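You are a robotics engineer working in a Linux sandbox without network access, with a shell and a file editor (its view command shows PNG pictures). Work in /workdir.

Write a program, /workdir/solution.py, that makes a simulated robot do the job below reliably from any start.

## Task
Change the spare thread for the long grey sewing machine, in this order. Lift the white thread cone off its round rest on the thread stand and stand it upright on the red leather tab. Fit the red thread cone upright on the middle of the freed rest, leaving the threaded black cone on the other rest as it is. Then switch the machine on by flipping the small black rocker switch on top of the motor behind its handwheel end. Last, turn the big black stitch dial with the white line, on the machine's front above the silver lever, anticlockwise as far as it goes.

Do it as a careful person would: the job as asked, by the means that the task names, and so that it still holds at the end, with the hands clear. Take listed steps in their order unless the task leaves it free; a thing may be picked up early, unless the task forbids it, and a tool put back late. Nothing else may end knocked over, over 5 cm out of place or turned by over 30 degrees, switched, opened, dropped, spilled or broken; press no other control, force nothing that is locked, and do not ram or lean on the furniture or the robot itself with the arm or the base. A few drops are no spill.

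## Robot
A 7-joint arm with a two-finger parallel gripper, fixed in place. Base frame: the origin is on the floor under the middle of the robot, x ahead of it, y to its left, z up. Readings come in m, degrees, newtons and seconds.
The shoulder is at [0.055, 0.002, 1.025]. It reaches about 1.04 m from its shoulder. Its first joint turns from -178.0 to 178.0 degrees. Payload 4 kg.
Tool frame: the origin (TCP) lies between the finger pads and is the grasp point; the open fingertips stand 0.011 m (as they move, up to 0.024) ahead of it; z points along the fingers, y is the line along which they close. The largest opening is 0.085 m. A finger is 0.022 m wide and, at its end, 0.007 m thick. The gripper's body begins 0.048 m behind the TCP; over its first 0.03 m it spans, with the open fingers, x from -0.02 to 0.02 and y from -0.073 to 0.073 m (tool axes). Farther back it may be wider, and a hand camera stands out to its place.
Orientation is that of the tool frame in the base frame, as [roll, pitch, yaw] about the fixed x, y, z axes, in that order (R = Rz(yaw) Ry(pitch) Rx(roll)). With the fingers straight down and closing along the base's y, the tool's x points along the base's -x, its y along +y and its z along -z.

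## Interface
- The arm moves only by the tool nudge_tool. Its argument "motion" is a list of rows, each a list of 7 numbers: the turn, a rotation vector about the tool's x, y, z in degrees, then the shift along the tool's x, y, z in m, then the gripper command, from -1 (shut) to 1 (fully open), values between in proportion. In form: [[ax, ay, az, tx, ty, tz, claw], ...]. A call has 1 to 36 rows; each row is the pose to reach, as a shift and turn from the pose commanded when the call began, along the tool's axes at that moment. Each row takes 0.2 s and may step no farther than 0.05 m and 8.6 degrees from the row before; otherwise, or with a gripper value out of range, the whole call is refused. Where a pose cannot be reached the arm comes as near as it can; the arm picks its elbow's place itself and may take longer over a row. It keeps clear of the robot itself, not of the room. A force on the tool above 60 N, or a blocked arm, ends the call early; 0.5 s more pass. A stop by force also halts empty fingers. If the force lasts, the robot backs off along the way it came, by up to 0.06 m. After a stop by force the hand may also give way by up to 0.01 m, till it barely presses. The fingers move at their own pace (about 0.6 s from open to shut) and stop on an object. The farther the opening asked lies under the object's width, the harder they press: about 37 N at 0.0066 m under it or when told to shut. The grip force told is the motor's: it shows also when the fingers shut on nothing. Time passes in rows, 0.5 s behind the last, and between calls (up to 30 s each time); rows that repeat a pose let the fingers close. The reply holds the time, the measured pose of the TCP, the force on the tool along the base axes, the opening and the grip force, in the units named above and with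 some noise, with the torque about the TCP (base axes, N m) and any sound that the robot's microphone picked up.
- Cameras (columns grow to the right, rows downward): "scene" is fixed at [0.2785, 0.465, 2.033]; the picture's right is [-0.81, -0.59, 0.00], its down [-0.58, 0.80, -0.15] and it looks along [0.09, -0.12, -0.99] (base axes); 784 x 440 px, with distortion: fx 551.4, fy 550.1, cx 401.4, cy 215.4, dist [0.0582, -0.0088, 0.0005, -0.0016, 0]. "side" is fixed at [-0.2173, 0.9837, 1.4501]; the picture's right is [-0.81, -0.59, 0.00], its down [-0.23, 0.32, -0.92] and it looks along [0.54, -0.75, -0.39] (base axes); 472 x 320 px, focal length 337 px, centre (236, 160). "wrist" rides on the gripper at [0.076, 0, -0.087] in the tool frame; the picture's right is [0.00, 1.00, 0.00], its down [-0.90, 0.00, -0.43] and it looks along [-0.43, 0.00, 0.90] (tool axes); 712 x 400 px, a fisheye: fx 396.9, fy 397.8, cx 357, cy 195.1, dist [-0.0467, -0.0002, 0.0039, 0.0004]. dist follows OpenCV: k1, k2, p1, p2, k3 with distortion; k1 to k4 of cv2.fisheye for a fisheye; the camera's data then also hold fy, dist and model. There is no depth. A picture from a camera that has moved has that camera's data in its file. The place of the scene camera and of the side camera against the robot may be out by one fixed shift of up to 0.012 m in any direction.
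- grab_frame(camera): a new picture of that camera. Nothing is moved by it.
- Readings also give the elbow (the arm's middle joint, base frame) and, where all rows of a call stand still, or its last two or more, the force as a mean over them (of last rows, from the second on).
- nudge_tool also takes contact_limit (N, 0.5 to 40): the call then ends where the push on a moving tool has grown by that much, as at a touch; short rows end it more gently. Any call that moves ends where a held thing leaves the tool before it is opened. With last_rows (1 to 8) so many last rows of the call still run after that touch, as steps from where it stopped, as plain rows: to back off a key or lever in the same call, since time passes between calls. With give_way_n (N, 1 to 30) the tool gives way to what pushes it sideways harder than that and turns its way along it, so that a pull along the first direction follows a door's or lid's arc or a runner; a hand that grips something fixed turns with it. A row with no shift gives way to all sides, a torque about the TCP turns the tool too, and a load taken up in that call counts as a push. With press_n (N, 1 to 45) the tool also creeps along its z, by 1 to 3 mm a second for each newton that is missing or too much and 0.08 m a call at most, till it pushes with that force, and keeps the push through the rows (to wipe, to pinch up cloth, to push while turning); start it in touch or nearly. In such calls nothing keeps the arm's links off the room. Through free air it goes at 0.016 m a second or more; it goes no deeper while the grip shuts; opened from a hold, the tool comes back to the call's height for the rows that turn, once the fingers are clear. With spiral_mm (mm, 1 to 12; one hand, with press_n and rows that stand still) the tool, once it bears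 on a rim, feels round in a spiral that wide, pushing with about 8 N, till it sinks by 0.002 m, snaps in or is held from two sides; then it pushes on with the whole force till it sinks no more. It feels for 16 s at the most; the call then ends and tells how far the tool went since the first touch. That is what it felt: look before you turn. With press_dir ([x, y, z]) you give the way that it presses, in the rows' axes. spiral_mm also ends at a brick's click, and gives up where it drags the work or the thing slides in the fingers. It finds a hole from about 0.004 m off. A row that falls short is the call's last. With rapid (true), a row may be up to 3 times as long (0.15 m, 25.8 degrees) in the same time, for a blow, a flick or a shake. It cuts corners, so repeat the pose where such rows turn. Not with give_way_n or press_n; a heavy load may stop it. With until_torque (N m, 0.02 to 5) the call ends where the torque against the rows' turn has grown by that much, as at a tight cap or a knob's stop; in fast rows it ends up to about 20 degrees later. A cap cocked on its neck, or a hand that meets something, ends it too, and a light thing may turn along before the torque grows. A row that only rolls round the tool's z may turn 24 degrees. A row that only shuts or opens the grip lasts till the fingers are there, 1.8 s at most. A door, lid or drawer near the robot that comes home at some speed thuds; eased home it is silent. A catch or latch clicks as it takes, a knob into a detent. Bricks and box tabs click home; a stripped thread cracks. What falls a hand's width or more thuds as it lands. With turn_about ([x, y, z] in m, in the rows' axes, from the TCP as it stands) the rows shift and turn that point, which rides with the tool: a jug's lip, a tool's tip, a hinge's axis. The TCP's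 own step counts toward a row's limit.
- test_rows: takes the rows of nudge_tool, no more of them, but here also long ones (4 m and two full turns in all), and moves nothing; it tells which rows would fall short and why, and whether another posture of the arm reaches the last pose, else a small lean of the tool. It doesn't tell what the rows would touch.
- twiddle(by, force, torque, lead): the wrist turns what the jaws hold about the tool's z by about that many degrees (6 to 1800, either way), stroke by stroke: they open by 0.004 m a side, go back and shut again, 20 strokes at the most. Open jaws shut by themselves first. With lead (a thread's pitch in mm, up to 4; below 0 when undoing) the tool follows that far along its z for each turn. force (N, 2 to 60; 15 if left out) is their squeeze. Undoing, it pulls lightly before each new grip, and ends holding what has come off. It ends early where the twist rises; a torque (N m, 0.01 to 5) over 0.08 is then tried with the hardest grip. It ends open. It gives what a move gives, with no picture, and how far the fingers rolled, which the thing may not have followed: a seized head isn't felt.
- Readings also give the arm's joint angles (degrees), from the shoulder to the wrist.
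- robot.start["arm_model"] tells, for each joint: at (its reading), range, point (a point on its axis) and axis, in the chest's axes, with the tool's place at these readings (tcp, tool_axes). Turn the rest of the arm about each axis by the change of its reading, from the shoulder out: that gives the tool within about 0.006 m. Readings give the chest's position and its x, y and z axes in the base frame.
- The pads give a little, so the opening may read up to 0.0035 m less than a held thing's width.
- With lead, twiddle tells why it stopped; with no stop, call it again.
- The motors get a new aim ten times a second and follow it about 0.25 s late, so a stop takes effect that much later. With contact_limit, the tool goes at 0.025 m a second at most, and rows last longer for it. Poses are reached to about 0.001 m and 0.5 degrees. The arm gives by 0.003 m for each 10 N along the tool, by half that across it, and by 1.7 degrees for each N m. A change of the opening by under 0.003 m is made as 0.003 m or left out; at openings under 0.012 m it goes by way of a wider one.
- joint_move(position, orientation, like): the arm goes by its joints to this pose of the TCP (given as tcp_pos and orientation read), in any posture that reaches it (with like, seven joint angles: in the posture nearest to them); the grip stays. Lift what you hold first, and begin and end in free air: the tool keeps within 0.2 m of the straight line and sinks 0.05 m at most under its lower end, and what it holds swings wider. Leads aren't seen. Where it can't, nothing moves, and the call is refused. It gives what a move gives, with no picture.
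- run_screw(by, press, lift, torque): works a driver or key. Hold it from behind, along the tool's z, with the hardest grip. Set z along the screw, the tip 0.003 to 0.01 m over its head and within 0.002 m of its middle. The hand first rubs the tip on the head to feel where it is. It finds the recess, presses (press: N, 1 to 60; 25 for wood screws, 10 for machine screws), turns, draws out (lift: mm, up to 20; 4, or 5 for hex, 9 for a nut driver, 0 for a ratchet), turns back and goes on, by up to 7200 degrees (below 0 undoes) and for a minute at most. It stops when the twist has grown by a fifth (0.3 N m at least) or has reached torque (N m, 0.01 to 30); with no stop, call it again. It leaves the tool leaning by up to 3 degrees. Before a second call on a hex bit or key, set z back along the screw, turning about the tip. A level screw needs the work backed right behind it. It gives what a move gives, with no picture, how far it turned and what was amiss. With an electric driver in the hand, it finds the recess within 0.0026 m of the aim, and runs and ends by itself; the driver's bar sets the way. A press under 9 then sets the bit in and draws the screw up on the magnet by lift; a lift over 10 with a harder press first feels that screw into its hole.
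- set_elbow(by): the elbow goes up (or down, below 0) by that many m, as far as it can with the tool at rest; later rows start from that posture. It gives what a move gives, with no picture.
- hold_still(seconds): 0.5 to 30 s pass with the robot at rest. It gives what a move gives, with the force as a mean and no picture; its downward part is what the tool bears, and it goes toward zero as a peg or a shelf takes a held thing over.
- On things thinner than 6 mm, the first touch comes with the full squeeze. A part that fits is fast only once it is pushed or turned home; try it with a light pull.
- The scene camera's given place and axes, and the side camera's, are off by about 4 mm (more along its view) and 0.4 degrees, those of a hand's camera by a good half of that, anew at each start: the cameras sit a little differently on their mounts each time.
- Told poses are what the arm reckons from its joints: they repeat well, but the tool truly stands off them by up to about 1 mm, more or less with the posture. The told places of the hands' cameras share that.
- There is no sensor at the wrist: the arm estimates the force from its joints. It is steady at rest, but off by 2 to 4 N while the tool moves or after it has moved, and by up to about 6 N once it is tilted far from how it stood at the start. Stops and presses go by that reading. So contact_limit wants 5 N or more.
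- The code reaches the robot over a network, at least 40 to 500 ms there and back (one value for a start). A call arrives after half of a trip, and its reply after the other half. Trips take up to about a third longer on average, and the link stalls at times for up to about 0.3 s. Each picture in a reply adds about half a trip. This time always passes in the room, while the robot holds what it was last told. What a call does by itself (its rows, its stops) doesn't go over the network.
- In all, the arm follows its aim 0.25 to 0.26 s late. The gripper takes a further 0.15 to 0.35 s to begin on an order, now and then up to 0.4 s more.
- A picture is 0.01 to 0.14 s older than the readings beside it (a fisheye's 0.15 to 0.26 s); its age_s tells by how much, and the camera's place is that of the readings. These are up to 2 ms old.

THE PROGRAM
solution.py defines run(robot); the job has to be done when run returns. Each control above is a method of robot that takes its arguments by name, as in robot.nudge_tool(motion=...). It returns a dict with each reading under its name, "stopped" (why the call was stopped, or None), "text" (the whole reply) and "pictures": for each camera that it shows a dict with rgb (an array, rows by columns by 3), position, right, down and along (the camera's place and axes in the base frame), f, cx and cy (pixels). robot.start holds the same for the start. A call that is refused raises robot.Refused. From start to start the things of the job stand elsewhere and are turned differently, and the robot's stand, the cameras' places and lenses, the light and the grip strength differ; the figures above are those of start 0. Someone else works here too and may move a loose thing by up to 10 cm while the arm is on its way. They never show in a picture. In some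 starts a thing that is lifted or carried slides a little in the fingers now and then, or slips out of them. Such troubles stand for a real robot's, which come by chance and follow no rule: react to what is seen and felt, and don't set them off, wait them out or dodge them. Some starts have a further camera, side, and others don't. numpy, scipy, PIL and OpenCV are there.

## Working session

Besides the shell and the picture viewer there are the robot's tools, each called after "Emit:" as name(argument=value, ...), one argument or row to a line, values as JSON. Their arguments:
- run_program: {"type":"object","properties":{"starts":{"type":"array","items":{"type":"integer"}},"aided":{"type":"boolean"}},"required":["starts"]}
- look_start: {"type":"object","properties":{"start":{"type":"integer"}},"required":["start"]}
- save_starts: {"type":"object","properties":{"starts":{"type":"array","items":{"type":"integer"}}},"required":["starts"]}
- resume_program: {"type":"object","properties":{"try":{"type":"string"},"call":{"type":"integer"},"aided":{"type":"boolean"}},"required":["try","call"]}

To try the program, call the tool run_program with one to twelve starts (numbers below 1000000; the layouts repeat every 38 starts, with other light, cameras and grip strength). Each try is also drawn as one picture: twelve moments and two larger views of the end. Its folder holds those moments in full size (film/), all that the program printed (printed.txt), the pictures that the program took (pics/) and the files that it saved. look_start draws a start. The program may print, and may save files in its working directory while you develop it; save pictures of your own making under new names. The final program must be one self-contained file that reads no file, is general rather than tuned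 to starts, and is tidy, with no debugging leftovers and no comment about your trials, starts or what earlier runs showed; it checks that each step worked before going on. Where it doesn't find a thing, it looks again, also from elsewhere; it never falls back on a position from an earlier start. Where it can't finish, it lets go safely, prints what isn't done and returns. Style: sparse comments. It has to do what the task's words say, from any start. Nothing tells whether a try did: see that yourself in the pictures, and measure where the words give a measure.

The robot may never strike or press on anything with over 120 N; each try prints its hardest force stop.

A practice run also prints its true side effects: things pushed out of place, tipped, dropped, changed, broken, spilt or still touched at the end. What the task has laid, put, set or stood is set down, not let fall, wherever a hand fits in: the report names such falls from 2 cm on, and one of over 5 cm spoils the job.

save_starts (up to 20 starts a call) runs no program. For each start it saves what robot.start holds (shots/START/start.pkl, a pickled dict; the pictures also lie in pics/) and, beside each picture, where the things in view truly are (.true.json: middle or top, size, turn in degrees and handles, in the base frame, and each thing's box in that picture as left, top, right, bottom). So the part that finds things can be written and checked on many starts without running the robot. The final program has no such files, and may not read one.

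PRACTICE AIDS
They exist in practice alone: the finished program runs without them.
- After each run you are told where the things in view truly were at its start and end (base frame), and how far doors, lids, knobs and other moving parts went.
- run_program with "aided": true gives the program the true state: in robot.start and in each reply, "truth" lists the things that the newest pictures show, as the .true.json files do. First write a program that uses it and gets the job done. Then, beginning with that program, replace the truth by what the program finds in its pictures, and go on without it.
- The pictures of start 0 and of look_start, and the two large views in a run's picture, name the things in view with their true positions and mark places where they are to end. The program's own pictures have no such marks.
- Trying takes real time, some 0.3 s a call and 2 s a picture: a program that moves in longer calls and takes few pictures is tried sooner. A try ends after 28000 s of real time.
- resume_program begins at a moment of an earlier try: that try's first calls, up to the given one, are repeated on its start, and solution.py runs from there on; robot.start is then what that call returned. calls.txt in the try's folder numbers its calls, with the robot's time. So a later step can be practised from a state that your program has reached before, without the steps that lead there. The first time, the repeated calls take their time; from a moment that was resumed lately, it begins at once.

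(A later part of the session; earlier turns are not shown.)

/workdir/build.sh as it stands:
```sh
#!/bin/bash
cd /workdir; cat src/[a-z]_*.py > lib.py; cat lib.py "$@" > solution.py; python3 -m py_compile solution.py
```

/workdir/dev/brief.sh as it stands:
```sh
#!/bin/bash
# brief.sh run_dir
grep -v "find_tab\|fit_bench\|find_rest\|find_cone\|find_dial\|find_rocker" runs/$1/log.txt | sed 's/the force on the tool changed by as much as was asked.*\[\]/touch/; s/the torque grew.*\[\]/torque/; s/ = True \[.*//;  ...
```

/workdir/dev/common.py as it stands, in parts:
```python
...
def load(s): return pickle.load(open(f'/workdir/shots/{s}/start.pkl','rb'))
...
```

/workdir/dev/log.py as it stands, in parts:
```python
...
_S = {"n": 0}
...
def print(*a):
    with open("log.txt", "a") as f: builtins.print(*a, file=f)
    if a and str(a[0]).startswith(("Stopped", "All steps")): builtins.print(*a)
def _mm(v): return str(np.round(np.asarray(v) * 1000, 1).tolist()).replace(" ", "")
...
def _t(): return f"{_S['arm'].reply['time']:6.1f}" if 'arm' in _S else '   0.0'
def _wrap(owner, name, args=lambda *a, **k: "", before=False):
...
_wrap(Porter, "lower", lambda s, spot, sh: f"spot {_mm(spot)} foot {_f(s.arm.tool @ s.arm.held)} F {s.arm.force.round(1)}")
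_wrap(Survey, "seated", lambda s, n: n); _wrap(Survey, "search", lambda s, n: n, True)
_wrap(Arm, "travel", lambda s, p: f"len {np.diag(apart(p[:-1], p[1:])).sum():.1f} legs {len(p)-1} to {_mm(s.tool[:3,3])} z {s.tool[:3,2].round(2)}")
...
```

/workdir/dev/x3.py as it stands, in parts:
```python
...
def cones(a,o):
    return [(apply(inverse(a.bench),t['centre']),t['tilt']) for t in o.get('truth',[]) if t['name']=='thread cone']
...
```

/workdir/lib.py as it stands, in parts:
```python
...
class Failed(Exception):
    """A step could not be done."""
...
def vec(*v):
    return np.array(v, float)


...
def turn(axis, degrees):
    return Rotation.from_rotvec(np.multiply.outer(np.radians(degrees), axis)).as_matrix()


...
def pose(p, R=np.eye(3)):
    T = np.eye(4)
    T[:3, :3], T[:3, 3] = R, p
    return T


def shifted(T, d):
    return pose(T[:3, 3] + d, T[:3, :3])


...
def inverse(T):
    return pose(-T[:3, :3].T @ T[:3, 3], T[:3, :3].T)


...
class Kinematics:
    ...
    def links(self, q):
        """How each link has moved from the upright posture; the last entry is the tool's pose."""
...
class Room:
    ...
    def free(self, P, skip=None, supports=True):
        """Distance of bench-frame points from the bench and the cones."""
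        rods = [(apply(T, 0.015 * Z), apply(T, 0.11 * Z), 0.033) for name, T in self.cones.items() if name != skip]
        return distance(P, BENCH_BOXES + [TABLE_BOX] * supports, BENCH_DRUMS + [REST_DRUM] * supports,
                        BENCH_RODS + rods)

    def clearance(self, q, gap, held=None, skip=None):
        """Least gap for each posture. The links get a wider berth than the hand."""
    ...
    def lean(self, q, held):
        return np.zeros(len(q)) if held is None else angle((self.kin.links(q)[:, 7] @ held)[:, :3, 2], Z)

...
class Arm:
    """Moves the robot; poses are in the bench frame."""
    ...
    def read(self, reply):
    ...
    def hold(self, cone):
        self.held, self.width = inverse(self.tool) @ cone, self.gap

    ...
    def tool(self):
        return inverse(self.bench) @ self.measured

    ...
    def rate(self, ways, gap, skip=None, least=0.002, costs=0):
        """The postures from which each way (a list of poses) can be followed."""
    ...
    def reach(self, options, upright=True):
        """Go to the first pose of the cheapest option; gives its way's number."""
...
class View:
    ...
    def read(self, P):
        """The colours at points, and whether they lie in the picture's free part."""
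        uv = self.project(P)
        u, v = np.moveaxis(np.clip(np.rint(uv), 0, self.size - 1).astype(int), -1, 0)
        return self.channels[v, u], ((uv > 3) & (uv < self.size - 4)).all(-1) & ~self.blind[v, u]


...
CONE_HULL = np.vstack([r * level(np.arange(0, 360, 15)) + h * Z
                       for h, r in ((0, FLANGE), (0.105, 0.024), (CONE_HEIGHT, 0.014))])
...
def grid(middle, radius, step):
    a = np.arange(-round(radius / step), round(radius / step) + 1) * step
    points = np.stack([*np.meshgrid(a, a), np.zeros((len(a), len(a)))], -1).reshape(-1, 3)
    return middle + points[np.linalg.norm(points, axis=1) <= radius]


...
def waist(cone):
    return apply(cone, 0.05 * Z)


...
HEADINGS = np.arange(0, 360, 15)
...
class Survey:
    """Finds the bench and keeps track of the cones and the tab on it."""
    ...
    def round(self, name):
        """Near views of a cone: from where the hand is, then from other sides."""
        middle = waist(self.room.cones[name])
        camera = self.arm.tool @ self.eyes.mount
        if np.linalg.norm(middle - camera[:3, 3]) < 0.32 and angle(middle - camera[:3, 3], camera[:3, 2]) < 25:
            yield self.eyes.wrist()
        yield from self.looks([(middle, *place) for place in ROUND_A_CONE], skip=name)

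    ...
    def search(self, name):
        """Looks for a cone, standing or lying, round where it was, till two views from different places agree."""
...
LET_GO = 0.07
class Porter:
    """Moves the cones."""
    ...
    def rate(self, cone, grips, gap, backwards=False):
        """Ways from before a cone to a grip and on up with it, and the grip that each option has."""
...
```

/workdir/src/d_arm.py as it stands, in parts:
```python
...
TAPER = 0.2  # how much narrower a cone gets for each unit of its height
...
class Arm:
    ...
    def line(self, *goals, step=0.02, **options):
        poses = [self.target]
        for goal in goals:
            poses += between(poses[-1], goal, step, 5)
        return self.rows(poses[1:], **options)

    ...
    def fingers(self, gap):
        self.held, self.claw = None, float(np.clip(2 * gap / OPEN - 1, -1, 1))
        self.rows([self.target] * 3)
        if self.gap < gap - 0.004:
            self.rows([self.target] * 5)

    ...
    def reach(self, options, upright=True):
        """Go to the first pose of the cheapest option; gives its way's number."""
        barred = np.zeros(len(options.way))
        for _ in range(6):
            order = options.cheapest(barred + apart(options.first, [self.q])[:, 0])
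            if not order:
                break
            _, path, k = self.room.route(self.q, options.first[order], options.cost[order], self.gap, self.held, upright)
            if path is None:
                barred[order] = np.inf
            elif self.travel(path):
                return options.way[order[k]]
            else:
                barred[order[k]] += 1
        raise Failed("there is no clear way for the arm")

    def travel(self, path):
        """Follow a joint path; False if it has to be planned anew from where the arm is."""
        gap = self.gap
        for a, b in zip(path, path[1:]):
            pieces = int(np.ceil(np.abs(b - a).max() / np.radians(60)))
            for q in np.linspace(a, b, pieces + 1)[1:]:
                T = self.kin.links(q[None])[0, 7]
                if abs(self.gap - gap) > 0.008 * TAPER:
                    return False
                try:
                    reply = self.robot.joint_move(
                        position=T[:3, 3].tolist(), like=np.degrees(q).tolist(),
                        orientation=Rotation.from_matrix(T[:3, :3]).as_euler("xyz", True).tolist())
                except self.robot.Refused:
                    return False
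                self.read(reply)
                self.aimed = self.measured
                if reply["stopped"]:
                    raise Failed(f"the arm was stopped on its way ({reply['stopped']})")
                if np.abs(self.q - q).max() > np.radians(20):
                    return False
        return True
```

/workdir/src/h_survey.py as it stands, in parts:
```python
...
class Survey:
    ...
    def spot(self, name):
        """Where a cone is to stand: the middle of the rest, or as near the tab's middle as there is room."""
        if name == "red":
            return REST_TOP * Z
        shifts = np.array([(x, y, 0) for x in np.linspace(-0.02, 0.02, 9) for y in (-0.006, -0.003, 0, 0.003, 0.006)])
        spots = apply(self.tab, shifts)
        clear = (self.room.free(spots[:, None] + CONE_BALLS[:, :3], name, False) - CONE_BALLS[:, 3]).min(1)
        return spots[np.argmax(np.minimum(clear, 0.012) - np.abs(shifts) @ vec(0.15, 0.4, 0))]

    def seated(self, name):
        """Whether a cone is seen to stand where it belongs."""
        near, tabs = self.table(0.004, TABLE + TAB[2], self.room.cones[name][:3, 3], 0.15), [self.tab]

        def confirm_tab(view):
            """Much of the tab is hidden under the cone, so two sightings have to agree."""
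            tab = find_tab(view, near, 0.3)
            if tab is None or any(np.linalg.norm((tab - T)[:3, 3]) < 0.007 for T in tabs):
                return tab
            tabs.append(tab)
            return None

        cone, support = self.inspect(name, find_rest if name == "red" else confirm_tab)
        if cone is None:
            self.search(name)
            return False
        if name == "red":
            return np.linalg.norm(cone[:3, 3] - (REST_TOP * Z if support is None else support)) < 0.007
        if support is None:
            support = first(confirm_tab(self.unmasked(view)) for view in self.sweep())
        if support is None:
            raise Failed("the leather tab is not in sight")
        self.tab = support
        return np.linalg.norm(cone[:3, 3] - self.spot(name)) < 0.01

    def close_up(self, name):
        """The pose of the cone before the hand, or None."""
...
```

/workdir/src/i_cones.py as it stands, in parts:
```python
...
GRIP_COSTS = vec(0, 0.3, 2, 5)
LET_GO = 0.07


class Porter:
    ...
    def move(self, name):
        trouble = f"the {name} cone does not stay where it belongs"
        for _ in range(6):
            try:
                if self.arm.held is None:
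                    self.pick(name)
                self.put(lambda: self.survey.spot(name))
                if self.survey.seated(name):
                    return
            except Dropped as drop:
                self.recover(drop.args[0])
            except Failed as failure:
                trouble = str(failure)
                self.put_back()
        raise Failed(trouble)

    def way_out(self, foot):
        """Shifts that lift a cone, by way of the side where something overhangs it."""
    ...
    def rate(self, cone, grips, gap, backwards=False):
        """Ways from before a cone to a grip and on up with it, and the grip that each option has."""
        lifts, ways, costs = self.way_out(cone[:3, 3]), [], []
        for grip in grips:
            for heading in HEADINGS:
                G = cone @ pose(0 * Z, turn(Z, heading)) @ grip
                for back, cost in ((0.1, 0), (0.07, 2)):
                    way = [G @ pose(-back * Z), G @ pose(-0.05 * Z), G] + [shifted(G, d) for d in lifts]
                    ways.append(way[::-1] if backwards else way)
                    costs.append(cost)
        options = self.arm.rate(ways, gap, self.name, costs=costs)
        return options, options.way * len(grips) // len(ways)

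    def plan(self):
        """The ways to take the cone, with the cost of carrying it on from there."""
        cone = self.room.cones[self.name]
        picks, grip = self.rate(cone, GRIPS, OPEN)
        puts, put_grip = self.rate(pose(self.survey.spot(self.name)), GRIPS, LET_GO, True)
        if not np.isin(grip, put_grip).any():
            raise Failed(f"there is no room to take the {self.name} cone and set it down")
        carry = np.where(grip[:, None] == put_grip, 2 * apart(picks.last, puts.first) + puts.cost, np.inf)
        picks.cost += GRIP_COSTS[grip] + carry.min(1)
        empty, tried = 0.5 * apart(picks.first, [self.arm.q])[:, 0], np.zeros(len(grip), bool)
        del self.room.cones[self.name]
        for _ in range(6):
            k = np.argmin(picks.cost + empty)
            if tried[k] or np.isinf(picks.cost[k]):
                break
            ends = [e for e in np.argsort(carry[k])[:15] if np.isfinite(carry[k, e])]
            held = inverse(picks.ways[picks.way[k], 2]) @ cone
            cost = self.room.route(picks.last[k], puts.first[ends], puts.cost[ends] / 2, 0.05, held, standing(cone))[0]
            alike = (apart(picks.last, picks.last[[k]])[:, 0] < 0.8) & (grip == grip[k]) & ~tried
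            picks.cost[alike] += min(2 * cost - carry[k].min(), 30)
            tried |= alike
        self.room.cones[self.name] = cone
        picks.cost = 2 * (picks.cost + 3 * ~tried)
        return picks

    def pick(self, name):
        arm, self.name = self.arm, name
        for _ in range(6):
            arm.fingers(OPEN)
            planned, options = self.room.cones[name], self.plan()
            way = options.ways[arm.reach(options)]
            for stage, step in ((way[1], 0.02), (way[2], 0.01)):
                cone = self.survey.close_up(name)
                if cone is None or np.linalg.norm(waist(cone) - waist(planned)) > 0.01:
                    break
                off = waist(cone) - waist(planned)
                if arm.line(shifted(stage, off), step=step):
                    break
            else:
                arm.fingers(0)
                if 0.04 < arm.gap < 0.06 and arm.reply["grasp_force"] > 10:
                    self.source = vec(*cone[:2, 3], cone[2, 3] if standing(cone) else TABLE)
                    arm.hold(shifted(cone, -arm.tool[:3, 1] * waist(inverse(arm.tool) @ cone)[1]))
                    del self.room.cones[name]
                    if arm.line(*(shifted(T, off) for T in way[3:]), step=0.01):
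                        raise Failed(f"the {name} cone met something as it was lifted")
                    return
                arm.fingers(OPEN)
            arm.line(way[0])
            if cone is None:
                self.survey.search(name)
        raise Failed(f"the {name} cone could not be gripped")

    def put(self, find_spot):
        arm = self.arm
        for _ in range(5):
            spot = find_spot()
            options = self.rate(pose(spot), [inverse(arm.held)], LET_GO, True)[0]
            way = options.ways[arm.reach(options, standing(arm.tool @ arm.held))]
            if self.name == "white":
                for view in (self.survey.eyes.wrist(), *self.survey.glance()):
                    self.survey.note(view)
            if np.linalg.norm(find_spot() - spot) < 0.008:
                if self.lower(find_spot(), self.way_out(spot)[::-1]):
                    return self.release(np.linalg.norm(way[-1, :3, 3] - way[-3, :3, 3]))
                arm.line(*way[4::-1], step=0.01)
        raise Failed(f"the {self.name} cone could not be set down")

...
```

```bash
cd /workdir && cat src/b_kin.py src/g_eyes.py; ls dev
```

```text
class Kinematics:
    """Batched kinematics of the arm, in radians."""

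    def __init__(self, model, chest):
        self.limits = np.radians(model["range"])
        T, points, axes = pose(np.array(chest)), [], []
        for point, axis, at in zip(model["point"], model["axis"], model["at"]):
            point, axis = np.array(point), unit(np.array(axis))
            points.append(apply(T, point))
            axes.append(T[:3, :3] @ axis)
            back = turn(axis, -at)
            T = T @ pose(point - back @ point, back)
        self.points, self.axes = np.array(points), np.array(axes)
        tool_axes = Rotation.from_matrix(np.array(model["tool_axes"]).T).as_matrix()
        self.tool = T @ pose(model["tcp"], tool_axes)
        self.shoulder = vec(*self.points[0, :2], self.points[1, 2])
        self.upper, self.fore, self.hand = np.diff([*self.points[[1, 3, 5], 2], self.tool[2, 3]])

    def links(self, q):
        """How each link has moved from the upright posture; the last entry is the tool's pose."""
        out = np.zeros((len(q), 8, 4, 4))
        out[..., 3, 3] = 1
        for i, (point, axis) in enumerate(zip(self.points, self.axes)):
            K = np.cross(np.eye(3), axis)
            R = np.eye(3) + np.sin(q[:, i, None, None]) * K + (1 - np.cos(q[:, i, None, None])) * (K @ K)
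            out[:, i, :3, :3], out[:, i, :3, 3] = R, point - R @ point
            if i:
                out[:, i] = out[:, i - 1] @ out[:, i]
        out[:, 7] = out[:, 6] @ self.tool
        return out

    def follow(self, q, goals, rounds=3):
        """The nearest postures that reach the goals, and whether they do."""
        for k in range(rounds + 1):
            L = self.links(q)
            tool = L[:, 7]
            twist = 0.5 * np.cross(tool[:, :3, :3], goals[:, :3, :3], axis=1).sum(2)
            error = np.hstack([goals[:, :3, 3] - tool[:, :3, 3], 0.3 * twist])
            if k == rounds:
                return q, np.linalg.norm(error, axis=1) < 0.001
            axes = np.einsum("nkij,kj->nki", L[:, :7, :3, :3], self.axes)
            points = np.einsum("nkij,kj->nki", L[:, :7, :3, :3], self.points) + L[:, :7, :3, 3]
            J = np.concatenate([np.cross(axes, tool[:, None, :3, 3] - points), 0.3 * axes], 2)
            gain = np.linalg.solve(J.transpose(0, 2, 1) @ J + 1e-4 * np.eye(6), error[..., None])
            q = q + np.clip((J @ gain)[..., 0], -0.3, 0.3)

    def postures(self, goals, swivels=np.arange(-100, 101, 20)):
        """Postures for each goal, over elbow places and both shoulder and wrist sides."""
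        index, swivel, s2, s6 = (a.ravel() for a in np.meshgrid(
            np.arange(len(goals)), np.radians(swivels), [1, -1], [1, -1]))
        G = goals[index]
        wrist = G[:, :3, 3] - self.hand * G[:, :3, 2] - self.shoulder
        d = np.linalg.norm(wrist, axis=1, keepdims=True)
        n = wrist / d
        side = unit(np.cross(Z, n) + 1e-9)
        out = np.cross(n, side) * np.cos(swivel)[:, None] + side * np.sin(swivel)[:, None]
        c = np.clip((self.upper ** 2 + d ** 2 - self.fore ** 2) / (2 * self.upper * d), -1, 1)
        upper = n * c + out * np.sqrt(1 - c ** 2)
        hinge = np.cross(out, n)
        fore = unit(wrist - self.upper * upper)
        A, B = (np.stack([np.cross(hinge, v), hinge, v], 2) for v in (upper, fore))

        def ball(R, s):
            return (np.arctan2(s * R[:, 1, 2], s * R[:, 0, 2]), s * np.arccos(np.clip(R[:, 2, 2], -1, 1)),
                    np.arctan2(s * R[:, 2, 1], -s * R[:, 2, 0]))

        q = np.column_stack([*ball(A, s2), np.radians(angle(upper, fore)),
                             *ball(B.transpose(0, 2, 1) @ G[:, :3, :3] @ self.tool[:3, :3].T, s6)])
        q *= np.sign(self.axes.sum(1))
        keep = self.slack(q) > 0
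        q, reached = self.follow(q[keep], G[keep], 4)
        return index[keep][reached], q[reached]

    def slack(self, q):
        """Degrees left to the nearest joint limit or to the stretched elbow."""
        room = np.minimum(q - self.limits[:, 0], self.limits[:, 1] - q).min(1)
        return np.degrees(np.minimum(room, q[:, 3] - 0.2))



HEADINGS = np.arange(0, 360, 15)


class Eyes:
    """Takes pictures and places their cameras in the bench frame."""

    def __init__(self, arm):
        self.arm, self.mounts = arm, []
        picture = arm.robot.start["pictures"]["wrist"]
        self.mount = self.told = inverse(arm.measured) @ camera_pose(picture)
        self.calibrate(picture)

    def calibrate(self, picture):
        if len(self.mounts) < 3 and self.arm.gap > OPEN - 0.001:
            mount = find_mount(picture, self.told, self.arm.gap)
            if mount is not None:
                self.mounts.append(mount[:3, 3])
                self.mount = pose(np.median(self.mounts, 0), self.told[:3, :3])

    def grab(self, camera):
        return self.arm.robot.grab_frame(camera=camera)["pictures"][camera]

    def wrist(self):
        """The hand camera's view, without what the fingers cover."""
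        self.arm.read(self.arm.robot.hold_still(seconds=0.5))
        picture, tool = self.grab("wrist"), self.arm.tool
        self.calibrate(picture)
        tip, y = fingertip(self.arm.gap), self.arm.gap / 2
        pad, link = ((0, 0), (0.009, 0), (0, 0.038), (0.016, 0.038)), ((0, 0.038), (0.035, 0.038), (0.035, 0.08), (0, 0.08))
        return View(picture, tool @ self.mount).without(*(
            apply(tool, [(x, s * (y + side), tip - back) for x in (-0.012, 0.012) for side, back in corners])
            for s in (1, -1) for corners in (pad, link)))

    def look(self, target, distance, heading, pitch, spread=45, skip=None):
        """A hand camera's view of a target, from about this heading and pitch."""
        ways, costs = [], []
        for dh in np.arange(-spread, spread + 1, 15):
            for dp in (0, -12, 12, -24):
                for roll, cost in ((0, 0), (180, 0.5), (90, 1), (-90, 1)):
                    R = aim(heading + dh, pitch + dp, roll) @ turn(Z, 90)
                    eye = target - distance * R[:, 2]
                    if not self.arm.room.hides(eye, target[None], skip)[0]:
                        ways.append([pose(eye, R) @ inverse(self.mount)])
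                        costs.append(cost + 4 * abs(dh) / spread + abs(dp) / 6)
        if not ways:
            raise Failed("there is no clear view")
        self.arm.reach(self.arm.rate(ways, self.arm.gap, least=0.015, costs=costs))
        return self.wrist()
ba.py
base.py
brief.sh
common.py
dry.sh
fake.py
fing.py
geo.py
hooks.py
lay.py
log.py
m.py
meas.py
mont.py
ortho.py
rb.sh
summ.py
t1.py
t10.py
t11.py
t12.py
t13.py
t14.py
t15.py
t2.py
t3.py
t4.py
t5.py
t6.py
t7.py
t8.py
t9.py
topple.py
viz.py
x1.py
x2.py
x3.py
x4.py
x5.py
x6.py
x7.py
zoom.py
```

```bash
cd /workdir && python3 - <<'E'
import glob,re,json,numpy as np
for p in sorted(glob.glob('runs/01[056]_start*/log.txt')):
    out=[]
    L=open(p).read().split('\n')
    for name in ('white','red'):
        pts=[]
        for l in L:
            if 'hold gap' in l and pts and picked: break
            if not pts: picked=False
            if f'> pick {name}' in l: picked=True
            m=re.search(rf'find_cone \w* {name} .*= (\[.*?\])',l)
            if m: pts.append(json.loads(m.group(1)))
        pts=np.array(pts); out.append(round(float(np.linalg.norm(pts-pts[-1],axis=1).max())) if len(pts) else None)
    print(p.split('/')[1],out,'picks',sum('> pick' in l for l in L),'drops',sum('> recover' in l for l in L),'slides',sum('* gap' in l for l in L), end=' | ')
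E
python3 - <<'E'
import json
for t in json.load(open('/workdir/shots/21/pics/000_scene.true.json')) if False else []: pass
import glob
f=glob.glob('/workdir/shots/21/**/*scene*.true.json',recursive=True)[0]
d=json.load(open(f)); d=d if isinstance(d,list) else d.get('things',d)
print()
for t in d:
    if any(k in t['name'] for k in('handwheel','tab','cone')): print({k:v for k,v in t.items() if k!='box'})
E
dev/brief.sh 016_start17 120 | head -24
```

```text
010_start0 [None, None] picks 2 drops 0 slides 4 | 010_start1 [None, None] picks 2 drops 0 slides 0 | 010_start3 [None, None] picks 2 drops 0 slides 1 | 010_start4 [None, None] picks 2 drops 0 slides 1 | 010_start5 [None, None] picks 4 drops 0 slides 0 | 010_start6 [None, None] picks 2 drops 0 slides 1 | 010_start7 [None, None] picks 3 drops 1 slides 4 | 010_start8 [None, None] picks 2 drops 0 slides 0 | 015_start1 [2, 4] picks 2 drops 0 slides 0 | 015_start11 [3, 3] picks 3 drops 1 slides 3 | 015_start16 [1, 1] picks 2 drops 0 slides 0 | 015_start18 [3, 1] picks 2 drops 0 slides 0 | 015_start19 [2, 0] picks 2 drops 0 slides 1 | 015_start3 [1, 1] picks 2 drops 0 slides 1 | 016_start14 [3, 16] picks 3 drops 1 slides 2 | 016_start17 [1, 4] picks 2 drops 0 slides 1 | 016_start20 [1, 1] picks 2 drops 0 slides 5 | 016_start21 [1, 0] picks 6 drops 0 slides 4 | 016_start22 [2, 2] picks 2 drops 0 slides 1 | 016_start23 [1, 1] picks 2 drops 0 slides 3 | 016_start24 [1, 2] picks 2 drops 0 slides 0 | 016_start25 [2, 2] picks 2 drops 0 slides 0 | 
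{'name': 'thread cone', 'centre': [0.614, 0.516, 1.12], 'size': [0.066, 0.066, 0.135], 'yaw': 90.0, 'tilt': 0, 'foot_top_z': [1.053, 1.188]}
{'name': 'leather tab', 'centre': [0.329, 0.299, 0.821], 'size': [0.06, 0.11, 0.003], 'yaw': -99.0, 'tilt': 0, 'foot_top_z': [0.82, 0.823]}
{'name': 'thread cone', 'centre': [0.573, 0.131, 0.887], 'size': [0.066, 0.066, 0.135], 'yaw': -50.0, 'tilt': 0, 'foot_top_z': [0.82, 0.955]}
{'name': 'handwheel', 'centre': [0.362, 0.338, 0.984], 'handles': [[0.362, 0.325, 0.984]], 'moves': 'turns', 'axis': [0.0, 1.0, 0.0], 'pivot': [0.362, 0.341, 0.984], 'now': 0.0, 'shut_open': [0.0, 360.0]}
{'name': 'threaded cone', 'centre': [0.68, 0.34, 1.121], 'size': [0.066, 0.066, 0.136], 'yaw': 90.0, 'tilt': 0, 'foot_top_z': [1.053, 1.189]}
   9.0   travel len 1.0 legs 1 to [-249.3,-332.6,1158.3] z [-0.01  0.58 -0.81]
  19.8   travel len 3.3 legs 3 to [-32.1,-84.2,1248.7] z [ 0.43  0.45 -0.78]
  20.9 bench [566.2,567.2,0.0]@-0.1 tab in base [148.2,223.1,823.0]@130.0 red in base [253.8,353.8,820.0]@-0.1
  20.9 > pick white
  35.6   travel len 2.8 legs 2 to [-85.0,-23.8,1152.8] z [ 0.84  0.23 -0.5 ]
  43.9   hold gap 0.0471 force 30.9 in tool [-43.2,-0.2,25.0] = None
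  47.4 > put 
  51.0   travel len 3.3 legs 3 to [12.4,70.6,1273.1] z [ 0.66  0.72 -0.21] = False
  51.0   travel len 2.9 legs 3 to [12.4,70.6,1273.1] z [ 0.66  0.72 -0.21] = False
  51.0   travel len 2.4 legs 2 to [12.4,70.6,1273.1] z [ 0.66  0.72 -0.21] = False
  51.0   travel len 2.4 legs 2 to [12.4,70.6,1273.1] z [ 0.66  0.72 -0.21] = False
  54.4   * gap 0.0471 -> 0.0467
  61.2   travel len 3.0 legs 3 to [-417.8,-344.8,972.5] z [-0.86  0.01 -0.5 ]
  72.9   * stopped in row 15: touch F [0.6, 0.4, 1.0] M [0.23, 0.22, 0.1] z 0.8721
  74.2   * stopped in row 3: touch F [0.6, 0.5, 1.1] M [0.23, 0.22, 0.11] z 0.8721
  74.2   lower spot [-417.7,-344.4,823.0] foot [-417.5,-344.2,820.2]@165.0 F [0.6 0.5 1.1]
  81.0   seated white
  81.0 > pick red
  88.2   travel len 0.7 legs 2 to [-246.0,-280.0,904.3] z [-0.66  0.67 -0.34]
  95.7   hold gap 0.0543 force 31.2 in tool [-46.7,0.0,17.0] = None
 100.2 > put 
 110.6   travel len 2.3 legs 4 to [-0.0,-0.3,1202.9] z [ 0.47  0.82 -0.34]
 120.2   * stopped in row 14: touch F [0.7, 0.1, 0.1] M [0.26, -0.09, 0.29] z 1.1034
 122.1   * stopped in row 6: touch F [0.9, -0.2, 0.4] M [0.24, -0.01, 0.3] z 1.1034
```

```bash
cd /workdir && cat >> dev/log.py <<'E'
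_run = run
def run(robot):
    jm = robot.joint_move
    class _R:
        def __getattr__(s, n): return getattr(robot, n)
        def joint_move(s, **k):
            try: return jm(**k)
            except robot.Refused as e:
                a = _S["arm"]
                print(_t(), "  REFUSED", str(e)[:300], "from", np.degrees(a.q).round(), _mm(a.measured[:3, 3]), "to", np.round(k["like"]), _mm(k["position"])); raise
    return _run(_R())
E
python3 - <<'E'
import re
p='/workdir/src/h_survey.py'; s=open(p).read()
old=s[s.index("        shifts = np.array([(x, y, 0) for x in np.linspace(-0.02"):s.index("    def seated")]
new='''        middle = self.tab[:3, 3]
        spots = grid(middle, 0.016, 0.001)
        clear = self.room.free(spots[:, None] + CONE_HULL, name, False).min(1)
        return spots[np.argmax(np.minimum(clear, 0.007) - 0.4 * np.linalg.norm(spots - middle, axis=1))]

'''
s=s.replace(old,new); open(p,'w').write(s)
E
./build.sh dev/log.py
```

```text
(no output)
```

Emit:
run_program(
  starts=[17,21],
  aided=true,
)

```text
start 17: the program ran to its end; ended at 245 s after 122 calls; force stops 0; side effects: none; picture: runs/017_start17/film.png
truly, at the start (base frame, m): thread cone middle [0.564, 0.566, 1.12], turned 90.0 degrees; leather tab middle [0.147, 0.222, 0.821], turned 42.0 degrees; thread cone middle [0.254, 0.351, 0.887], turned 88.0 degrees; free spool rest top [0.564, 0.566, 1.053], turned 90.0 degrees; machine power switch middle [0.393, 0.507, 1.015], turned to -12.0 degrees (shut -12.0, open 12.0); stitch length dial middle [0.248, 0.575, 0.925], turned to 60.0 degrees (shut 0.0, open 120.0); handwheel middle [0.312, 0.388, 0.984], turned to 0.0 degrees (shut 0.0, open 360.0)
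truly, at the end (base frame, m): thread cone middle [0.148, 0.223, 0.89], turned -165.0 degrees; leather tab middle [0.148, 0.222, 0.821], turned 42.0 degrees; thread cone middle [0.566, 0.568, 1.12], turned 133.0 degrees; free spool rest top [0.564, 0.566, 1.053], turned 90.0 degrees; machine power switch middle [0.393, 0.507, 1.015], turned to 12.0 degrees (shut -12.0, open 12.0); stitch length dial middle [0.248, 0.575, 0.925], turned to 0.3 degrees (shut 0.0, open 120.0); handwheel middle [0.312, 0.388, 0.984], turned to 0.0 degrees (shut 0.0, open 360.0); oil reservoir lid middle [0.233, 0.465, 0.886], turned to -0.0 degrees (shut 0.0, open 110.0); threaded cone middle [0.63, 0.39, 1.121], turned 90.0 degrees; winder tension knob middle [0.346, 0.634, 1.077], turned to 90.0 degrees (shut 0.0, open 180.0); reverse lever middle [0.228, 0.575, 0.871], turned to -0.0 degrees (shut 0.0, open 22.0); sewing thread middle [0.64, 0.503, 1.248]
truly, parts that move: machine power switch turns from -12 (shut) to 12 (open) degrees: -12 at the start, -12 to 12 on the way, 12 at the end; stitch length dial turns from 0 (shut) to 120 (open) degrees: 60 at the start, 0.3 to 60.5 on the way, 0.3 at the end; handwheel turns from 0 (shut) to 360 (open) degrees: 0 at the start, 0 to 0 on the way, 0 at the end; oil reservoir lid turns from 0 (shut) to 110 (open) degrees: -0 at the start, -0 to -0 on the way, -0 at the end; winder tension knob turns from 0 (shut) to 180 (open) degrees: 90 at the start, 90 to 90 on the way, 90 at the end; reverse lever turns from 0 (shut) to 22 (open) degrees: -0 at the start, -0 to -0 on the way, -0 at the end; bobbin winder latch turns from 0 (shut) to 46 (open) degrees: 0 at the start, 0 to 0 on the way, 0 at the end
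All steps are done.

start 21: the program ran to its end; ended at 195 s after 111 calls; force stops 0; side effects: none; picture: runs/017_start21/film.png
truly, at the start (base frame, m): thread cone middle [0.614, 0.516, 1.12], turned 90.0 degrees; leather tab middle [0.329, 0.299, 0.821], turned -99.0 degrees; thread cone middle [0.573, 0.131, 0.887], turned -50.0 degrees; free spool rest top [0.614, 0.516, 1.053], turned 90.0 degrees; machine power switch middle [0.442, 0.457, 1.015], turned to -12.0 degrees (shut -12.0, open 12.0); stitch length dial middle [0.298, 0.525, 0.925], turned to 60.0 degrees (shut 0.0, open 120.0); handwheel middle [0.362, 0.338, 0.984], turned to 0.0 degrees (shut 0.0, open 360.0); threaded cone middle [0.68, 0.34, 1.121], turned 90.0 degrees
truly, at the end (base frame, m): thread cone middle [0.329, 0.289, 0.89], turned 131.0 degrees; leather tab middle [0.329, 0.299, 0.821], turned -99.0 degrees; thread cone middle [0.613, 0.515, 1.12], turned -80.0 degrees; free spool rest top [0.614, 0.516, 1.053], turned 90.0 degrees; machine power switch middle [0.443, 0.457, 1.015], turned to 12.0 degrees (shut -12.0, open 12.0); stitch length dial middle [0.298, 0.525, 0.925], turned to 0.0 degrees (shut 0.0, open 120.0); handwheel middle [0.362, 0.338, 0.984], turned to 0.0 degrees (shut 0.0, open 360.0); threaded cone middle [0.68, 0.34, 1.121], turned 90.0 degrees; oil reservoir lid middle [0.283, 0.415, 0.886], turned to -0.0 degrees (shut 0.0, open 110.0); winder tension knob middle [0.396, 0.585, 1.077], turned to 90.0 degrees (shut 0.0, open 180.0); sewing thread middle [0.69, 0.453, 1.248]
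truly, parts that move: machine power switch turns from -12 (shut) to 12 (open) degrees: -12 at the start, -12 to 12 on the way, 12 at the end; stitch length dial turns from 0 (shut) to 120 (open) degrees: 60 at the start, 0 to 60 on the way, 0 at the end; handwheel turns from 0 (shut) to 360 (open) degrees: 0 at the start, 0 to 0 on the way, 0 at the end; oil reservoir lid turns from 0 (shut) to 110 (open) degrees: -0 at the start, -0 to -0 on the way, -0 at the end; winder tension knob turns from 0 (shut) to 180 (open) degrees: 90 at the start, 90 to 90 on the way, 90 at the end; bobbin winder latch turns from 0 (shut) to 46 (open) degrees: 0 at the start, 0 to 0 on the way, 0 at the end; reverse lever turns from 0 (shut) to 22 (open) degrees: -0 at the start, -0 to -0 on the way, -0 at the end
All steps are done.
```

```bash
cd /workdir && grep -h REFUSED runs/017_*/log.txt | cut -c1-420; dev/brief.sh 017_start21 130 | grep -v REFUSED | head -30
```

```text
   5.9   travel len 1.0 legs 1 to [-225.5,-329.1,1158.0] z [-0.15  0.56 -0.82]
  10.2   travel len 0.9 legs 1 to [-28.7,-106.4,1231.8] z [ 0.22  0.8  -0.57]
  11.2 bench [614.3,515.4,0.0]@-0.3 tab in base [327.7,300.1,823.0]@169.5 red in base [571.5,129.5,820.0]@-0.3
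  11.2 > pick white
  19.2   travel len 1.3 legs 2 to [-43.6,-75.4,1153.0] z [ 0.43  0.75 -0.5 ]
  26.6   hold gap 0.0467 force 37.7 in tool [-42.8,-0.0,25.1] = None
  29.9 > put 
  38.5   * gap 0.0467 -> 0.046
  38.5   travel len 2.3 legs 3 to [-285.5,-287.1,973.1] z [-0.23  0.83 -0.5 ]
  48.8   * gap 0.046 -> 0.0455
  52.3   * stopped in row 15: touch F [0.2, 0.3, 0.6] M [0.02, 0.3, -0.11] z 0.8735
  53.7   * stopped in row 4: touch F [-0.8, 0.5, 0.2] M [0.0, 0.27, -0.22] z 0.8734
  53.7   lower spot [-285.5,-227.4,823.0] foot [-285.3,-227.5,817.8]@45.4 F [-0.8  0.5  0.2]
  60.1   seated white
  60.1 > pick red
  67.7   travel len 1.1 legs 2 to [-39.9,-472.5,919.6] z [-0.    0.87 -0.5 ]
  75.3   hold gap 0.0545 force 37.6 in tool [-43.2,-0.1,25.8] = None
  78.5 > put 
  86.0   travel len 1.9 legs 2 to [-0.1,-0.7,1203.2] z [ 0.44  0.75 -0.5 ]
  95.7   * stopped in row 16: touch F [-0.5, 0.2, 1.4] M [0.0, 0.28, -0.15] z 1.1032
  97.5   * stopped in row 6: touch F [-0.2, 0.2, 1.9] M [-0.09, 0.34, -0.18] z 1.1032
  97.5   lower spot [0.0,0.0,1053.0] foot [-0.8,0.4,1052.9]@-30.1 F [-0.2  0.2  1.9]
 103.7   seated red
 103.7 > switch_on 
 107.9   travel len 0.9 legs 1 to [-171.6,-90.3,1070.6] z [ 0.    0.43 -0.9 ]
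 109.0   read_rocker wrist12 share 0.00 = False
 116.5   travel len 1.2 legs 2 to [-167.0,-59.3,1103.4] z [ 0.35  0.   -0.94]
 122.3   *  ['heard: click'] F [0.2, -1.4, 4.5] M [0.05, 0.42, -0.09] z 1.0418
 128.9   travel len 0.6 legs 1 to [-165.9,-59.7,1077.5] z [-0.03  0.   -1.  ]
 130.0   read_rocker wrist13 share 0.00
```

```bash
cd /workdir && cat > dev/refuse.py <<'E'

def _run(robot):
    arm = Arm(robot); arm.claw = -1.0
    s = Survey.__new__(Survey); s.arm, s.room, s.scene = arm, arm.room, None
    arm.room.bench = pose(vec(.6143, .5156, 0), turn(Z, -.3))
    arm.room.cones["red"] = pose(vec(-.0405, -.3861, .82))
    arm.hold(pose(arm.tool[:3, 3] - 0.05 * Z))
    p = Porter(s); p.name = "white"
    for k in range(3):
        options = p.rate(pose(vec(-.3077, -.2208, .823)), [inverse(arm.held)], LET_GO, True)[0]
        try:
            arm.reach(options); break
        except Failed as e: print(e)
E
./build.sh dev/log.py dev/refuse.py
```

```text
(no output)
```

Emit:
resume_program(
  try="016_start21",
  call=18,
)

```text
start 21: the program ran to its end; ended at 45 s after 9 calls; force stops 0; side effects: cone is still touched; picture: runs/018_start21/film.png
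truly, at the start (base frame, m): thread cone middle [0.614, 0.516, 1.12], turned 90.0 degrees; leather tab middle [0.329, 0.299, 0.821], turned -99.0 degrees; thread cone middle [0.573, 0.131, 0.887], turned -50.0 degrees; free spool rest top [0.614, 0.516, 1.053], turned 90.0 degrees; machine power switch middle [0.442, 0.457, 1.015], turned to -12.0 degrees (shut -12.0, open 12.0); stitch length dial middle [0.298, 0.525, 0.925], turned to 60.0 degrees (shut 0.0, open 120.0); handwheel middle [0.362, 0.338, 0.984], turned to 0.0 degrees (shut 0.0, open 360.0); threaded cone middle [0.68, 0.34, 1.121], turned 90.0 degrees
truly, at the end (base frame, m): thread cone middle [0.263, 0.254, 0.995], turned 129.0 degrees; leather tab middle [0.329, 0.299, 0.821], turned -99.0 degrees; thread cone middle [0.573, 0.131, 0.887], turned -50.0 degrees; free spool rest top [0.614, 0.516, 1.053], turned 90.0 degrees; machine power switch middle [0.442, 0.457, 1.015], turned to -12.0 degrees (shut -12.0, open 12.0); stitch length dial middle [0.298, 0.525, 0.925], turned to 60.0 degrees (shut 0.0, open 120.0); handwheel middle [0.362, 0.338, 0.984], turned to 0.0 degrees (shut 0.0, open 360.0); oil reservoir lid middle [0.283, 0.415, 0.886], turned to -0.0 degrees (shut 0.0, open 110.0); reverse lever middle [0.278, 0.525, 0.871], turned to -0.0 degrees (shut 0.0, open 22.0); thin cord middle [0.295, 0.578, 0.824]; thin cord middle [0.294, 0.579, 0.823]; thin cord middle [0.292, 0.587, 0.828]; winder tension knob middle [0.396, 0.585, 1.077], turned to 90.0 degrees (shut 0.0, open 180.0); thin cord middle [0.295, 0.584, 0.822]; thin cord middle [0.292, 0.587, 0.825]; thin cord middle [0.292, 0.588, 0.827]
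truly, parts that move: machine power switch turns from -12 (shut) to 12 (open) degrees: -12 at the start, -12 to -12 on the way, -12 at the end; stitch length dial turns from 0 (shut) to 120 (open) degrees: 60 at the start, 60 to 60 on the way, 60 at the end; handwheel turns from 0 (shut) to 360 (open) degrees: 0 at the start, 0 to 0 on the way, 0 at the end; oil reservoir lid turns from 0 (shut) to 110 (open) degrees: -0 at the start, -0 to -0 on the way, -0 at the end; winder tension knob turns from 0 (shut) to 180 (open) degrees: 90 at the start, 90 to 90 on the way, 90 at the end; bobbin winder latch turns from 0 (shut) to 46 (open) degrees: 0 at the start, 0 to 0 on the way, 0 at the end; reverse lever turns from 0 (shut) to 22 (open) degrees: -0 at the start, -0 to -0 on the way, -0 at the end
```

```bash
cd /workdir && ls -t runs | head -2; cat runs/018*/log.txt | cut -c1-520 | head -20
```

```text
018_start21
017_start17
  32.8   hold gap 0.0465 force 36.1 in tool [-47.0,-0.1,17.1] = None [0.0s]
  32.8   REFUSED it found no way there; nothing moved from [  -3.   44.  -72.   80. -115.  -17.  155.] [613.3,515.3,1203.6] to [-18.  43. -75.  95. -75.  19. 129.] [500.2,490.1,1245.5]
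  32.8   travel len 2.4 legs 3 to [-1.0,-0.3,1203.6] z [ 0.47  0.81 -0.34] = False [0.0s]
  32.8   REFUSED it found no way there; nothing moved from [  -3.   44.  -72.   80. -115.  -17.  155.] [613.3,515.3,1203.6] to [-18.  37. -68.  94. -85.  19. 134.] [542.9,465.2,1246.4]
  32.8   travel len 2.6 legs 3 to [-1.0,-0.3,1203.6] z [ 0.47  0.81 -0.34] = False [0.0s]
  32.8   REFUSED it found no way there; nothing moved from [  -3.   44.  -72.   80. -115.  -17.  155.] [613.3,515.3,1203.6] to [ -8.  36. -64.  95. -84.  25. 137.] [454.0,534.1,1233.3]
  32.8   travel len 2.7 legs 3 to [-1.0,-0.3,1203.6] z [ 0.47  0.81 -0.34] = False [0.0s]
  36.0   * gap 0.0465 -> 0.0445
  36.0   travel len 2.9 legs 3 to [-210.0,-57.4,1172.8] z [ 0.17  0.93 -0.34] = False [0.0s]
  36.0   REFUSED it found no way there; nothing moved from [ -25.   45.  -97.  110. -112.  -11.  157.] [404.0,459.3,1172.8] to [-40.  46. -95. 123. -74.  15. 134.] [329.6,398.6,1168.9]
  36.0   travel len 2.2 legs 2 to [-210.0,-57.4,1172.8] z [ 0.17  0.93 -0.34] = False [0.0s]
  36.0   REFUSED it found no way there; nothing moved from [ -25.   45.  -97.  110. -112.  -11.  157.] [404.0,459.3,1172.8] to [-32.  47. -92. 117. -70.  20. 131.] [315.4,434.2,1195.5]
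  36.0   travel len 2.0 legs 2 to [-210.0,-57.4,1172.8] z [ 0.17  0.93 -0.34] = False [0.0s]
there is no clear way for the arm
  45.0   travel len 2.1 legs 2 to [-350.3,-263.3,983.0] z [-0.24  0.91 -0.34] = True [0.0s]
```

```bash
cd /workdir && cat > dev/refuse.py <<'E'

def _run(robot):
    arm = Arm(robot); arm.claw = -1.0
    arm.room.bench = pose(vec(.6143, .5156, 0), turn(Z, -.3))
    arm.hold(pose(arm.tool[:3, 3] - 0.05 * Z))
    a = arm.q.copy(); b = np.radians([-18, 43, -75, 95, -75, 19, 129])
    qs = np.linspace(a, b, 11); T = arm.kin.links(qs)[:, 7]
    print("z", T[:, 2, 3].round(3), "clear", arm.room.clearance(qs, arm.gap, arm.held).round(3), "lean", arm.room.lean(qs, arm.held).round())
    def go(q, **k):
        T = arm.kin.links(q[None])[0, 7]
        try:
            r = robot.joint_move(position=T[:3, 3].tolist(), orientation=Rotation.from_matrix(T[:3, :3]).as_euler("xyz", True).tolist(), **k)
        except robot.Refused: return False
        arm.read(r); print("  went", np.degrees(arm.q).round(), "asked", np.degrees(q).round(), r["text"][:200].replace("\n", " | ")); return True
    for t in (1, .8, .6, .5, .4, .2):
        print(t)
        if go(a + t * (b - a), like=np.degrees(a + t * (b - a)).tolist()): break
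    for t in (1, .9, .8, .7):
        print(t)
        if go(a + t * (b - a), like=np.degrees(a + t * (b - a)).tolist()): break
E
./build.sh dev/log.py dev/refuse.py
```

```text
(no output)
```

Emit:
resume_program(
  try="016_start21",
  call=18,
)

```text
start 21: the program ran to its end; ended at 37 s after 3 calls; force stops 0; side effects: cone is still touched; picture: runs/019_start21/film.png
truly, at the start (base frame, m): thread cone middle [0.614, 0.516, 1.12], turned 90.0 degrees; leather tab middle [0.329, 0.299, 0.821], turned -99.0 degrees; thread cone middle [0.573, 0.131, 0.887], turned -50.0 degrees; free spool rest top [0.614, 0.516, 1.053], turned 90.0 degrees; machine power switch middle [0.442, 0.457, 1.015], turned to -12.0 degrees (shut -12.0, open 12.0); stitch length dial middle [0.298, 0.525, 0.925], turned to 60.0 degrees (shut 0.0, open 120.0); handwheel middle [0.362, 0.338, 0.984], turned to 0.0 degrees (shut 0.0, open 360.0); threaded cone middle [0.68, 0.34, 1.121], turned 90.0 degrees
truly, at the end (base frame, m): thread cone middle [0.499, 0.484, 1.257], turned 114.0 degrees; leather tab middle [0.329, 0.299, 0.821], turned -99.0 degrees; thread cone middle [0.573, 0.131, 0.887], turned -50.0 degrees; free spool rest top [0.614, 0.516, 1.053], turned 90.0 degrees; machine power switch middle [0.442, 0.457, 1.015], turned to -12.0 degrees (shut -12.0, open 12.0); stitch length dial middle [0.298, 0.525, 0.925], turned to 60.0 degrees (shut 0.0, open 120.0); sewing thread middle [0.69, 0.453, 1.248]; winder tension knob middle [0.396, 0.585, 1.077], turned to 90.0 degrees (shut 0.0, open 180.0); threaded cone middle [0.68, 0.34, 1.121], turned 90.0 degrees; wound bobbin middle [0.372, 0.679, 1.05], turned 90.0 degrees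; sewing thread middle [0.542, 0.782, 1.19]; bobbin winder latch middle [0.387, 0.7, 1.05], turned to 0.0 degrees (shut 0.0, open 46.0); handwheel middle [0.362, 0.338, 0.984], turned to 0.0 degrees (shut 0.0, open 360.0); oily tissue middle [0.467, 0.586, 0.841], its own corners [[0.546, 0.485, 0.847], [0.481, 0.709, 0.848], [0.382, 0.681, 0.84], [0.458, 0.469, 0.881]], 90% lying open; slate webbing roll middle [0.652, 0.445, 0.854], turned 90.0 degrees; oil reservoir lid middle [0.283, 0.415, 0.886], turned to -0.0 degrees (shut 0.0, open 110.0)
truly, parts that move: machine power switch turns from -12 (shut) to 12 (open) degrees: -12 at the start, -12 to -12 on the way, -12 at the end; stitch length dial turns from 0 (shut) to 120 (open) degrees: 60 at the start, 60 to 60 on the way, 60 at the end; handwheel turns from 0 (shut) to 360 (open) degrees: 0 at the start, 0 to 0 on the way, 0 at the end; winder tension knob turns from 0 (shut) to 180 (open) degrees: 90 at the start, 90 to 90 on the way, 90 at the end; bobbin winder latch turns from 0 (shut) to 46 (open) degrees: 0 at the start, 0 to 0 on the way, 0 at the end; oil reservoir lid turns from 0 (shut) to 110 (open) degrees: -0 at the start, -0 to -0 on the way, -0 at the end
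```

```bash
cd /workdir && cat runs/019*/log.txt | cut -c1-400 | head -30
```

```text
  32.8   hold gap 0.0465 force 36.1 in tool [-47.0,-0.1,17.1] = None [0.0s]
z [1.204 1.214 1.222 1.23  1.237 1.242 1.246 1.248 1.248 1.245 1.241] clear [0.048 0.047 0.045 0.047 0.052 0.06  0.071 0.084 0.099 0.115 0.125] lean [ 0.  3.  6.  8. 10. 12. 14. 16. 17. 17. 18.]
1
  32.8   REFUSED it found no way there; nothing moved from [  -3.   44.  -72.   80. -115.  -17.  155.] [613.3,515.3,1203.6] to [-18.  43. -75.  95. -75.  19. 129.] [501.3,486.1,1241.5]
0.8
  went [-15.  43. -73.  92. -82.  13. 133.] asked [-15.  43. -74.  92. -83.  12. 134.] time: 35.3 | tcp_pos: [0.5414, 0.4941, 1.2479] | orientation: [124.7, -81.1, 130.3] | wrist_force: [-0.8, -0.4, -1.5] | wrist_torque: [0.23, 0.07, -0.16] | finger_gap: 0.0465 | grasp_force: 36.5 | joint angles: [-1
1
  went [-18.  43. -74.  95. -75.  20. 129.] asked [-18.  43. -75.  95. -75.  19. 129.] time: 36.5 | tcp_pos: [0.5017, 0.486, 1.2415] | orientation: [118.9, -80.6, 142.7] | wrist_force: [-0.3, -0.1, -3.3] | wrist_torque: [0.42, 0.16, -0.01] | finger_gap: 0.0465 | grasp_force: 36.7 | joint angles: [-17
```

```bash
cd /workdir && python3 - <<'E'
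def sub(p,a,b,new):
    s=open(p).read(); i=s.index(a); j=s.index(b,i) if b else len(s); open(p,'w').write(s[:i]+new+s[j:])
def rep(p,a,b):
    s=open(p).read(); assert s.count(a)==1,(a,s.count(a)); open(p,'w').write(s.replace(a,b))
sub('src/d_arm.py','    def travel(self',None,'''    def travel(self, path):
        """Follows a joint path, halving long or refused legs; False if it has to be planned anew."""
        gap, here, ahead = self.gap, path[0], list(path[1:])
        while ahead:
            size = np.degrees(np.abs(ahead[0] - here).max())
            if abs(self.gap - gap) > 0.008 * TAPER:
                return False
            if size < 60 and self.take_posture(ahead[0]):
                here = ahead.pop(0)
                if np.abs(self.q - here).max() > np.radians(20):
                    return False
            elif size > 8:
                ahead.insert(0, (here + ahead[0]) / 2)
            else:
                return False
        return True

    def take_posture(self, q):
        T = self.kin.links(q[None])[0, 7]
        try:
            reply = self.robot.joint_move(
                position=T[:3, 3].tolist(), like=np.degrees(q).tolist(),
                orientation=Rotation.from_matrix(T[:3, :3]).as_euler("xyz", True).tolist())
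        except self.robot.Refused:
            return False
        self.read(reply)
        self.aimed = self.measured
        if reply["stopped"]:
            raise Failed(f"the arm was stopped on its way ({reply['stopped']})")
        return True
''')
rep('src/d_arm.py','''        for _ in range(6):
            order''','''        for _ in range(10):
            order''')
rep('src/d_arm.py','"""Go to the first pose','"""Goes to the first pose')
p='src/i_cones.py'
rep(p,'''        for _ in range(6):
            try:
                if self.arm.held is None:''','''        for attempt in range(6):
            try:
                if self.arm.held is None:''')
rep(p,'self.survey.seated(name):','self.survey.seated(name, 0.001 * attempt):')
sub(p,'        lifts, ways, costs = self.way_out','        options = self.arm.rate','''        lifts, ways, costs = self.way_out(cone[:3, 3]), [], []
        starts = [(0.1, 0, 0), (0.07, 0, 2)]
        if not backwards and cone[2, 3] < 1:
            # A start above the cone's top stays clear of it even if it has been shifted meanwhile.
            starts.append((0.1, 0.07, -2))
        for grip in grips:
            for heading in HEADINGS:
                G = cone @ pose(0 * Z, turn(Z, heading)) @ grip
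                for back, rise, cost in starts:
                    way = [shifted(G @ pose(-back * Z), share * rise * Z) for share in (1, 0.5, 0)]
                    way += [G @ pose(-0.05 * Z), G] + [shifted(G, d) for d in lifts]
                    ways.append(way[::-1] if backwards else way)
                    costs.append(cost)
''')
rep(p,'picks.ways[picks.way[k], 2]','picks.ways[picks.way[k], AT_GRIP]')
rep(p,'LET_GO = 0.07\n','LET_GO = 0.07\nAT_GRIP = 4  # the grip\'s place in a way to a cone\n')
sub(p,'            way = options.ways[arm.reach(options)]\n            for stage','            else:\n                arm.fingers(0)','''            way, reached = options.ways[arm.reach(options)], 0
            for stage in range(3 if np.allclose(way[0], way[2]) else 2, AT_GRIP + 1):
                cone = self.survey.close_up(name)
                if cone is None or np.linalg.norm(waist(cone) - waist(planned)) > 0.01:
                    break
                off = waist(cone) - waist(planned)
                if arm.line(shifted(way[stage], off), step=0.01 if stage == AT_GRIP else 0.02):
                    break
                reached = stage
''')
rep(p,'for T in way[3:])','for T in way[AT_GRIP + 1:])')
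rep(p,'            arm.line(way[0])\n','            arm.line(*way[reached::-1])\n')
rep(p,'way[-1, :3, 3] - way[-3, :3, 3]','way[-1, :3, 3] - way[-1 - AT_GRIP, :3, 3]')
rep(p,'arm.line(*way[4::-1], step=0.01)','arm.line(*way[-2 - AT_GRIP::-1], step=0.01)')
p='src/h_survey.py'
rep(p,'def seated(self, name):','def seated(self, name, leeway):')
rep(p,'else support)) < 0.007','else support)) < 0.007 + leeway')
rep(p,'self.spot(name)) < 0.01','self.spot(name)) < 0.01 + leeway')
rep('src/j_controls.py','survey.seated(name):','survey.seated(name, 0.006):')
rep('dev/log.py','_wrap(Survey, "seated", lambda s, n: n)','_wrap(Survey, "seated", lambda s, n, l: n)')
E
./build.sh dev/log.py; for r in 010_start7 016_start14; do grep -B3 -A6 "left the tool" runs/$r/log.txt | sed 's/ \[[0-9.]*s\]//' | cut -c1-130; done
```

```text
  78.6   find_cone wrist09 red = ([-159.3,-326.7,820.0]@0.0, 0.82)
  81.0   find_cone wrist10 red = ([-158.9,-326.2,820.0]@0.0, 0.79)
  85.0   hold gap 0.0516 force 30.6 in tool [-43.2,-0.1,24.6] = None
  88.6   * stopped in row 13: the held thing left the tool; the commanded pose is now the measured one [] F [-1.9, 0.3, -1.0] M [0
  88.6   * gap 0.0516 -> 0.0304
  88.6 !! pick Dropped [-159.1,-326.0,920.1]@0.2
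  88.6 > recover [-159.1,-326.0,920.1]@0.2
  96.0 > search red
  96.0   find_cone scene11 red = (None, 0.55)
  96.0   find_cone scene11 red = ([-165.3,-317.9,820.0]@0.0, 0.76)
 111.6   find_cone wrist09 red share 0.96 = [-97.0,-359.5,820.0]@0.0
 114.8   find_cone wrist10 red share 0.95 = [-96.9,-360.0,820.0]@0.0
 119.2   hold gap 0.0529 force 28.9 in tool [-43.1,0.0,25.6] = None
 122.4   * stopped in row 13: the held thing left the tool; the commanded pose is now the measured one [] F [1.4, -1.4, 2.9] M [0.
 122.4   * gap 0.0529 -> 0.0255
 122.4 !! pick Dropped [-97.4,-360.0,915.8]@-0.1
 122.4 > recover [-97.4,-360.0,915.8]@-0.1
 128.0 > search red
 129.4   find_cone wrist11 red share 0.00 = None
 129.4   find_cone wrist11 red share 0.95 = [-103.8,-361.7,820.0]@0.0
```

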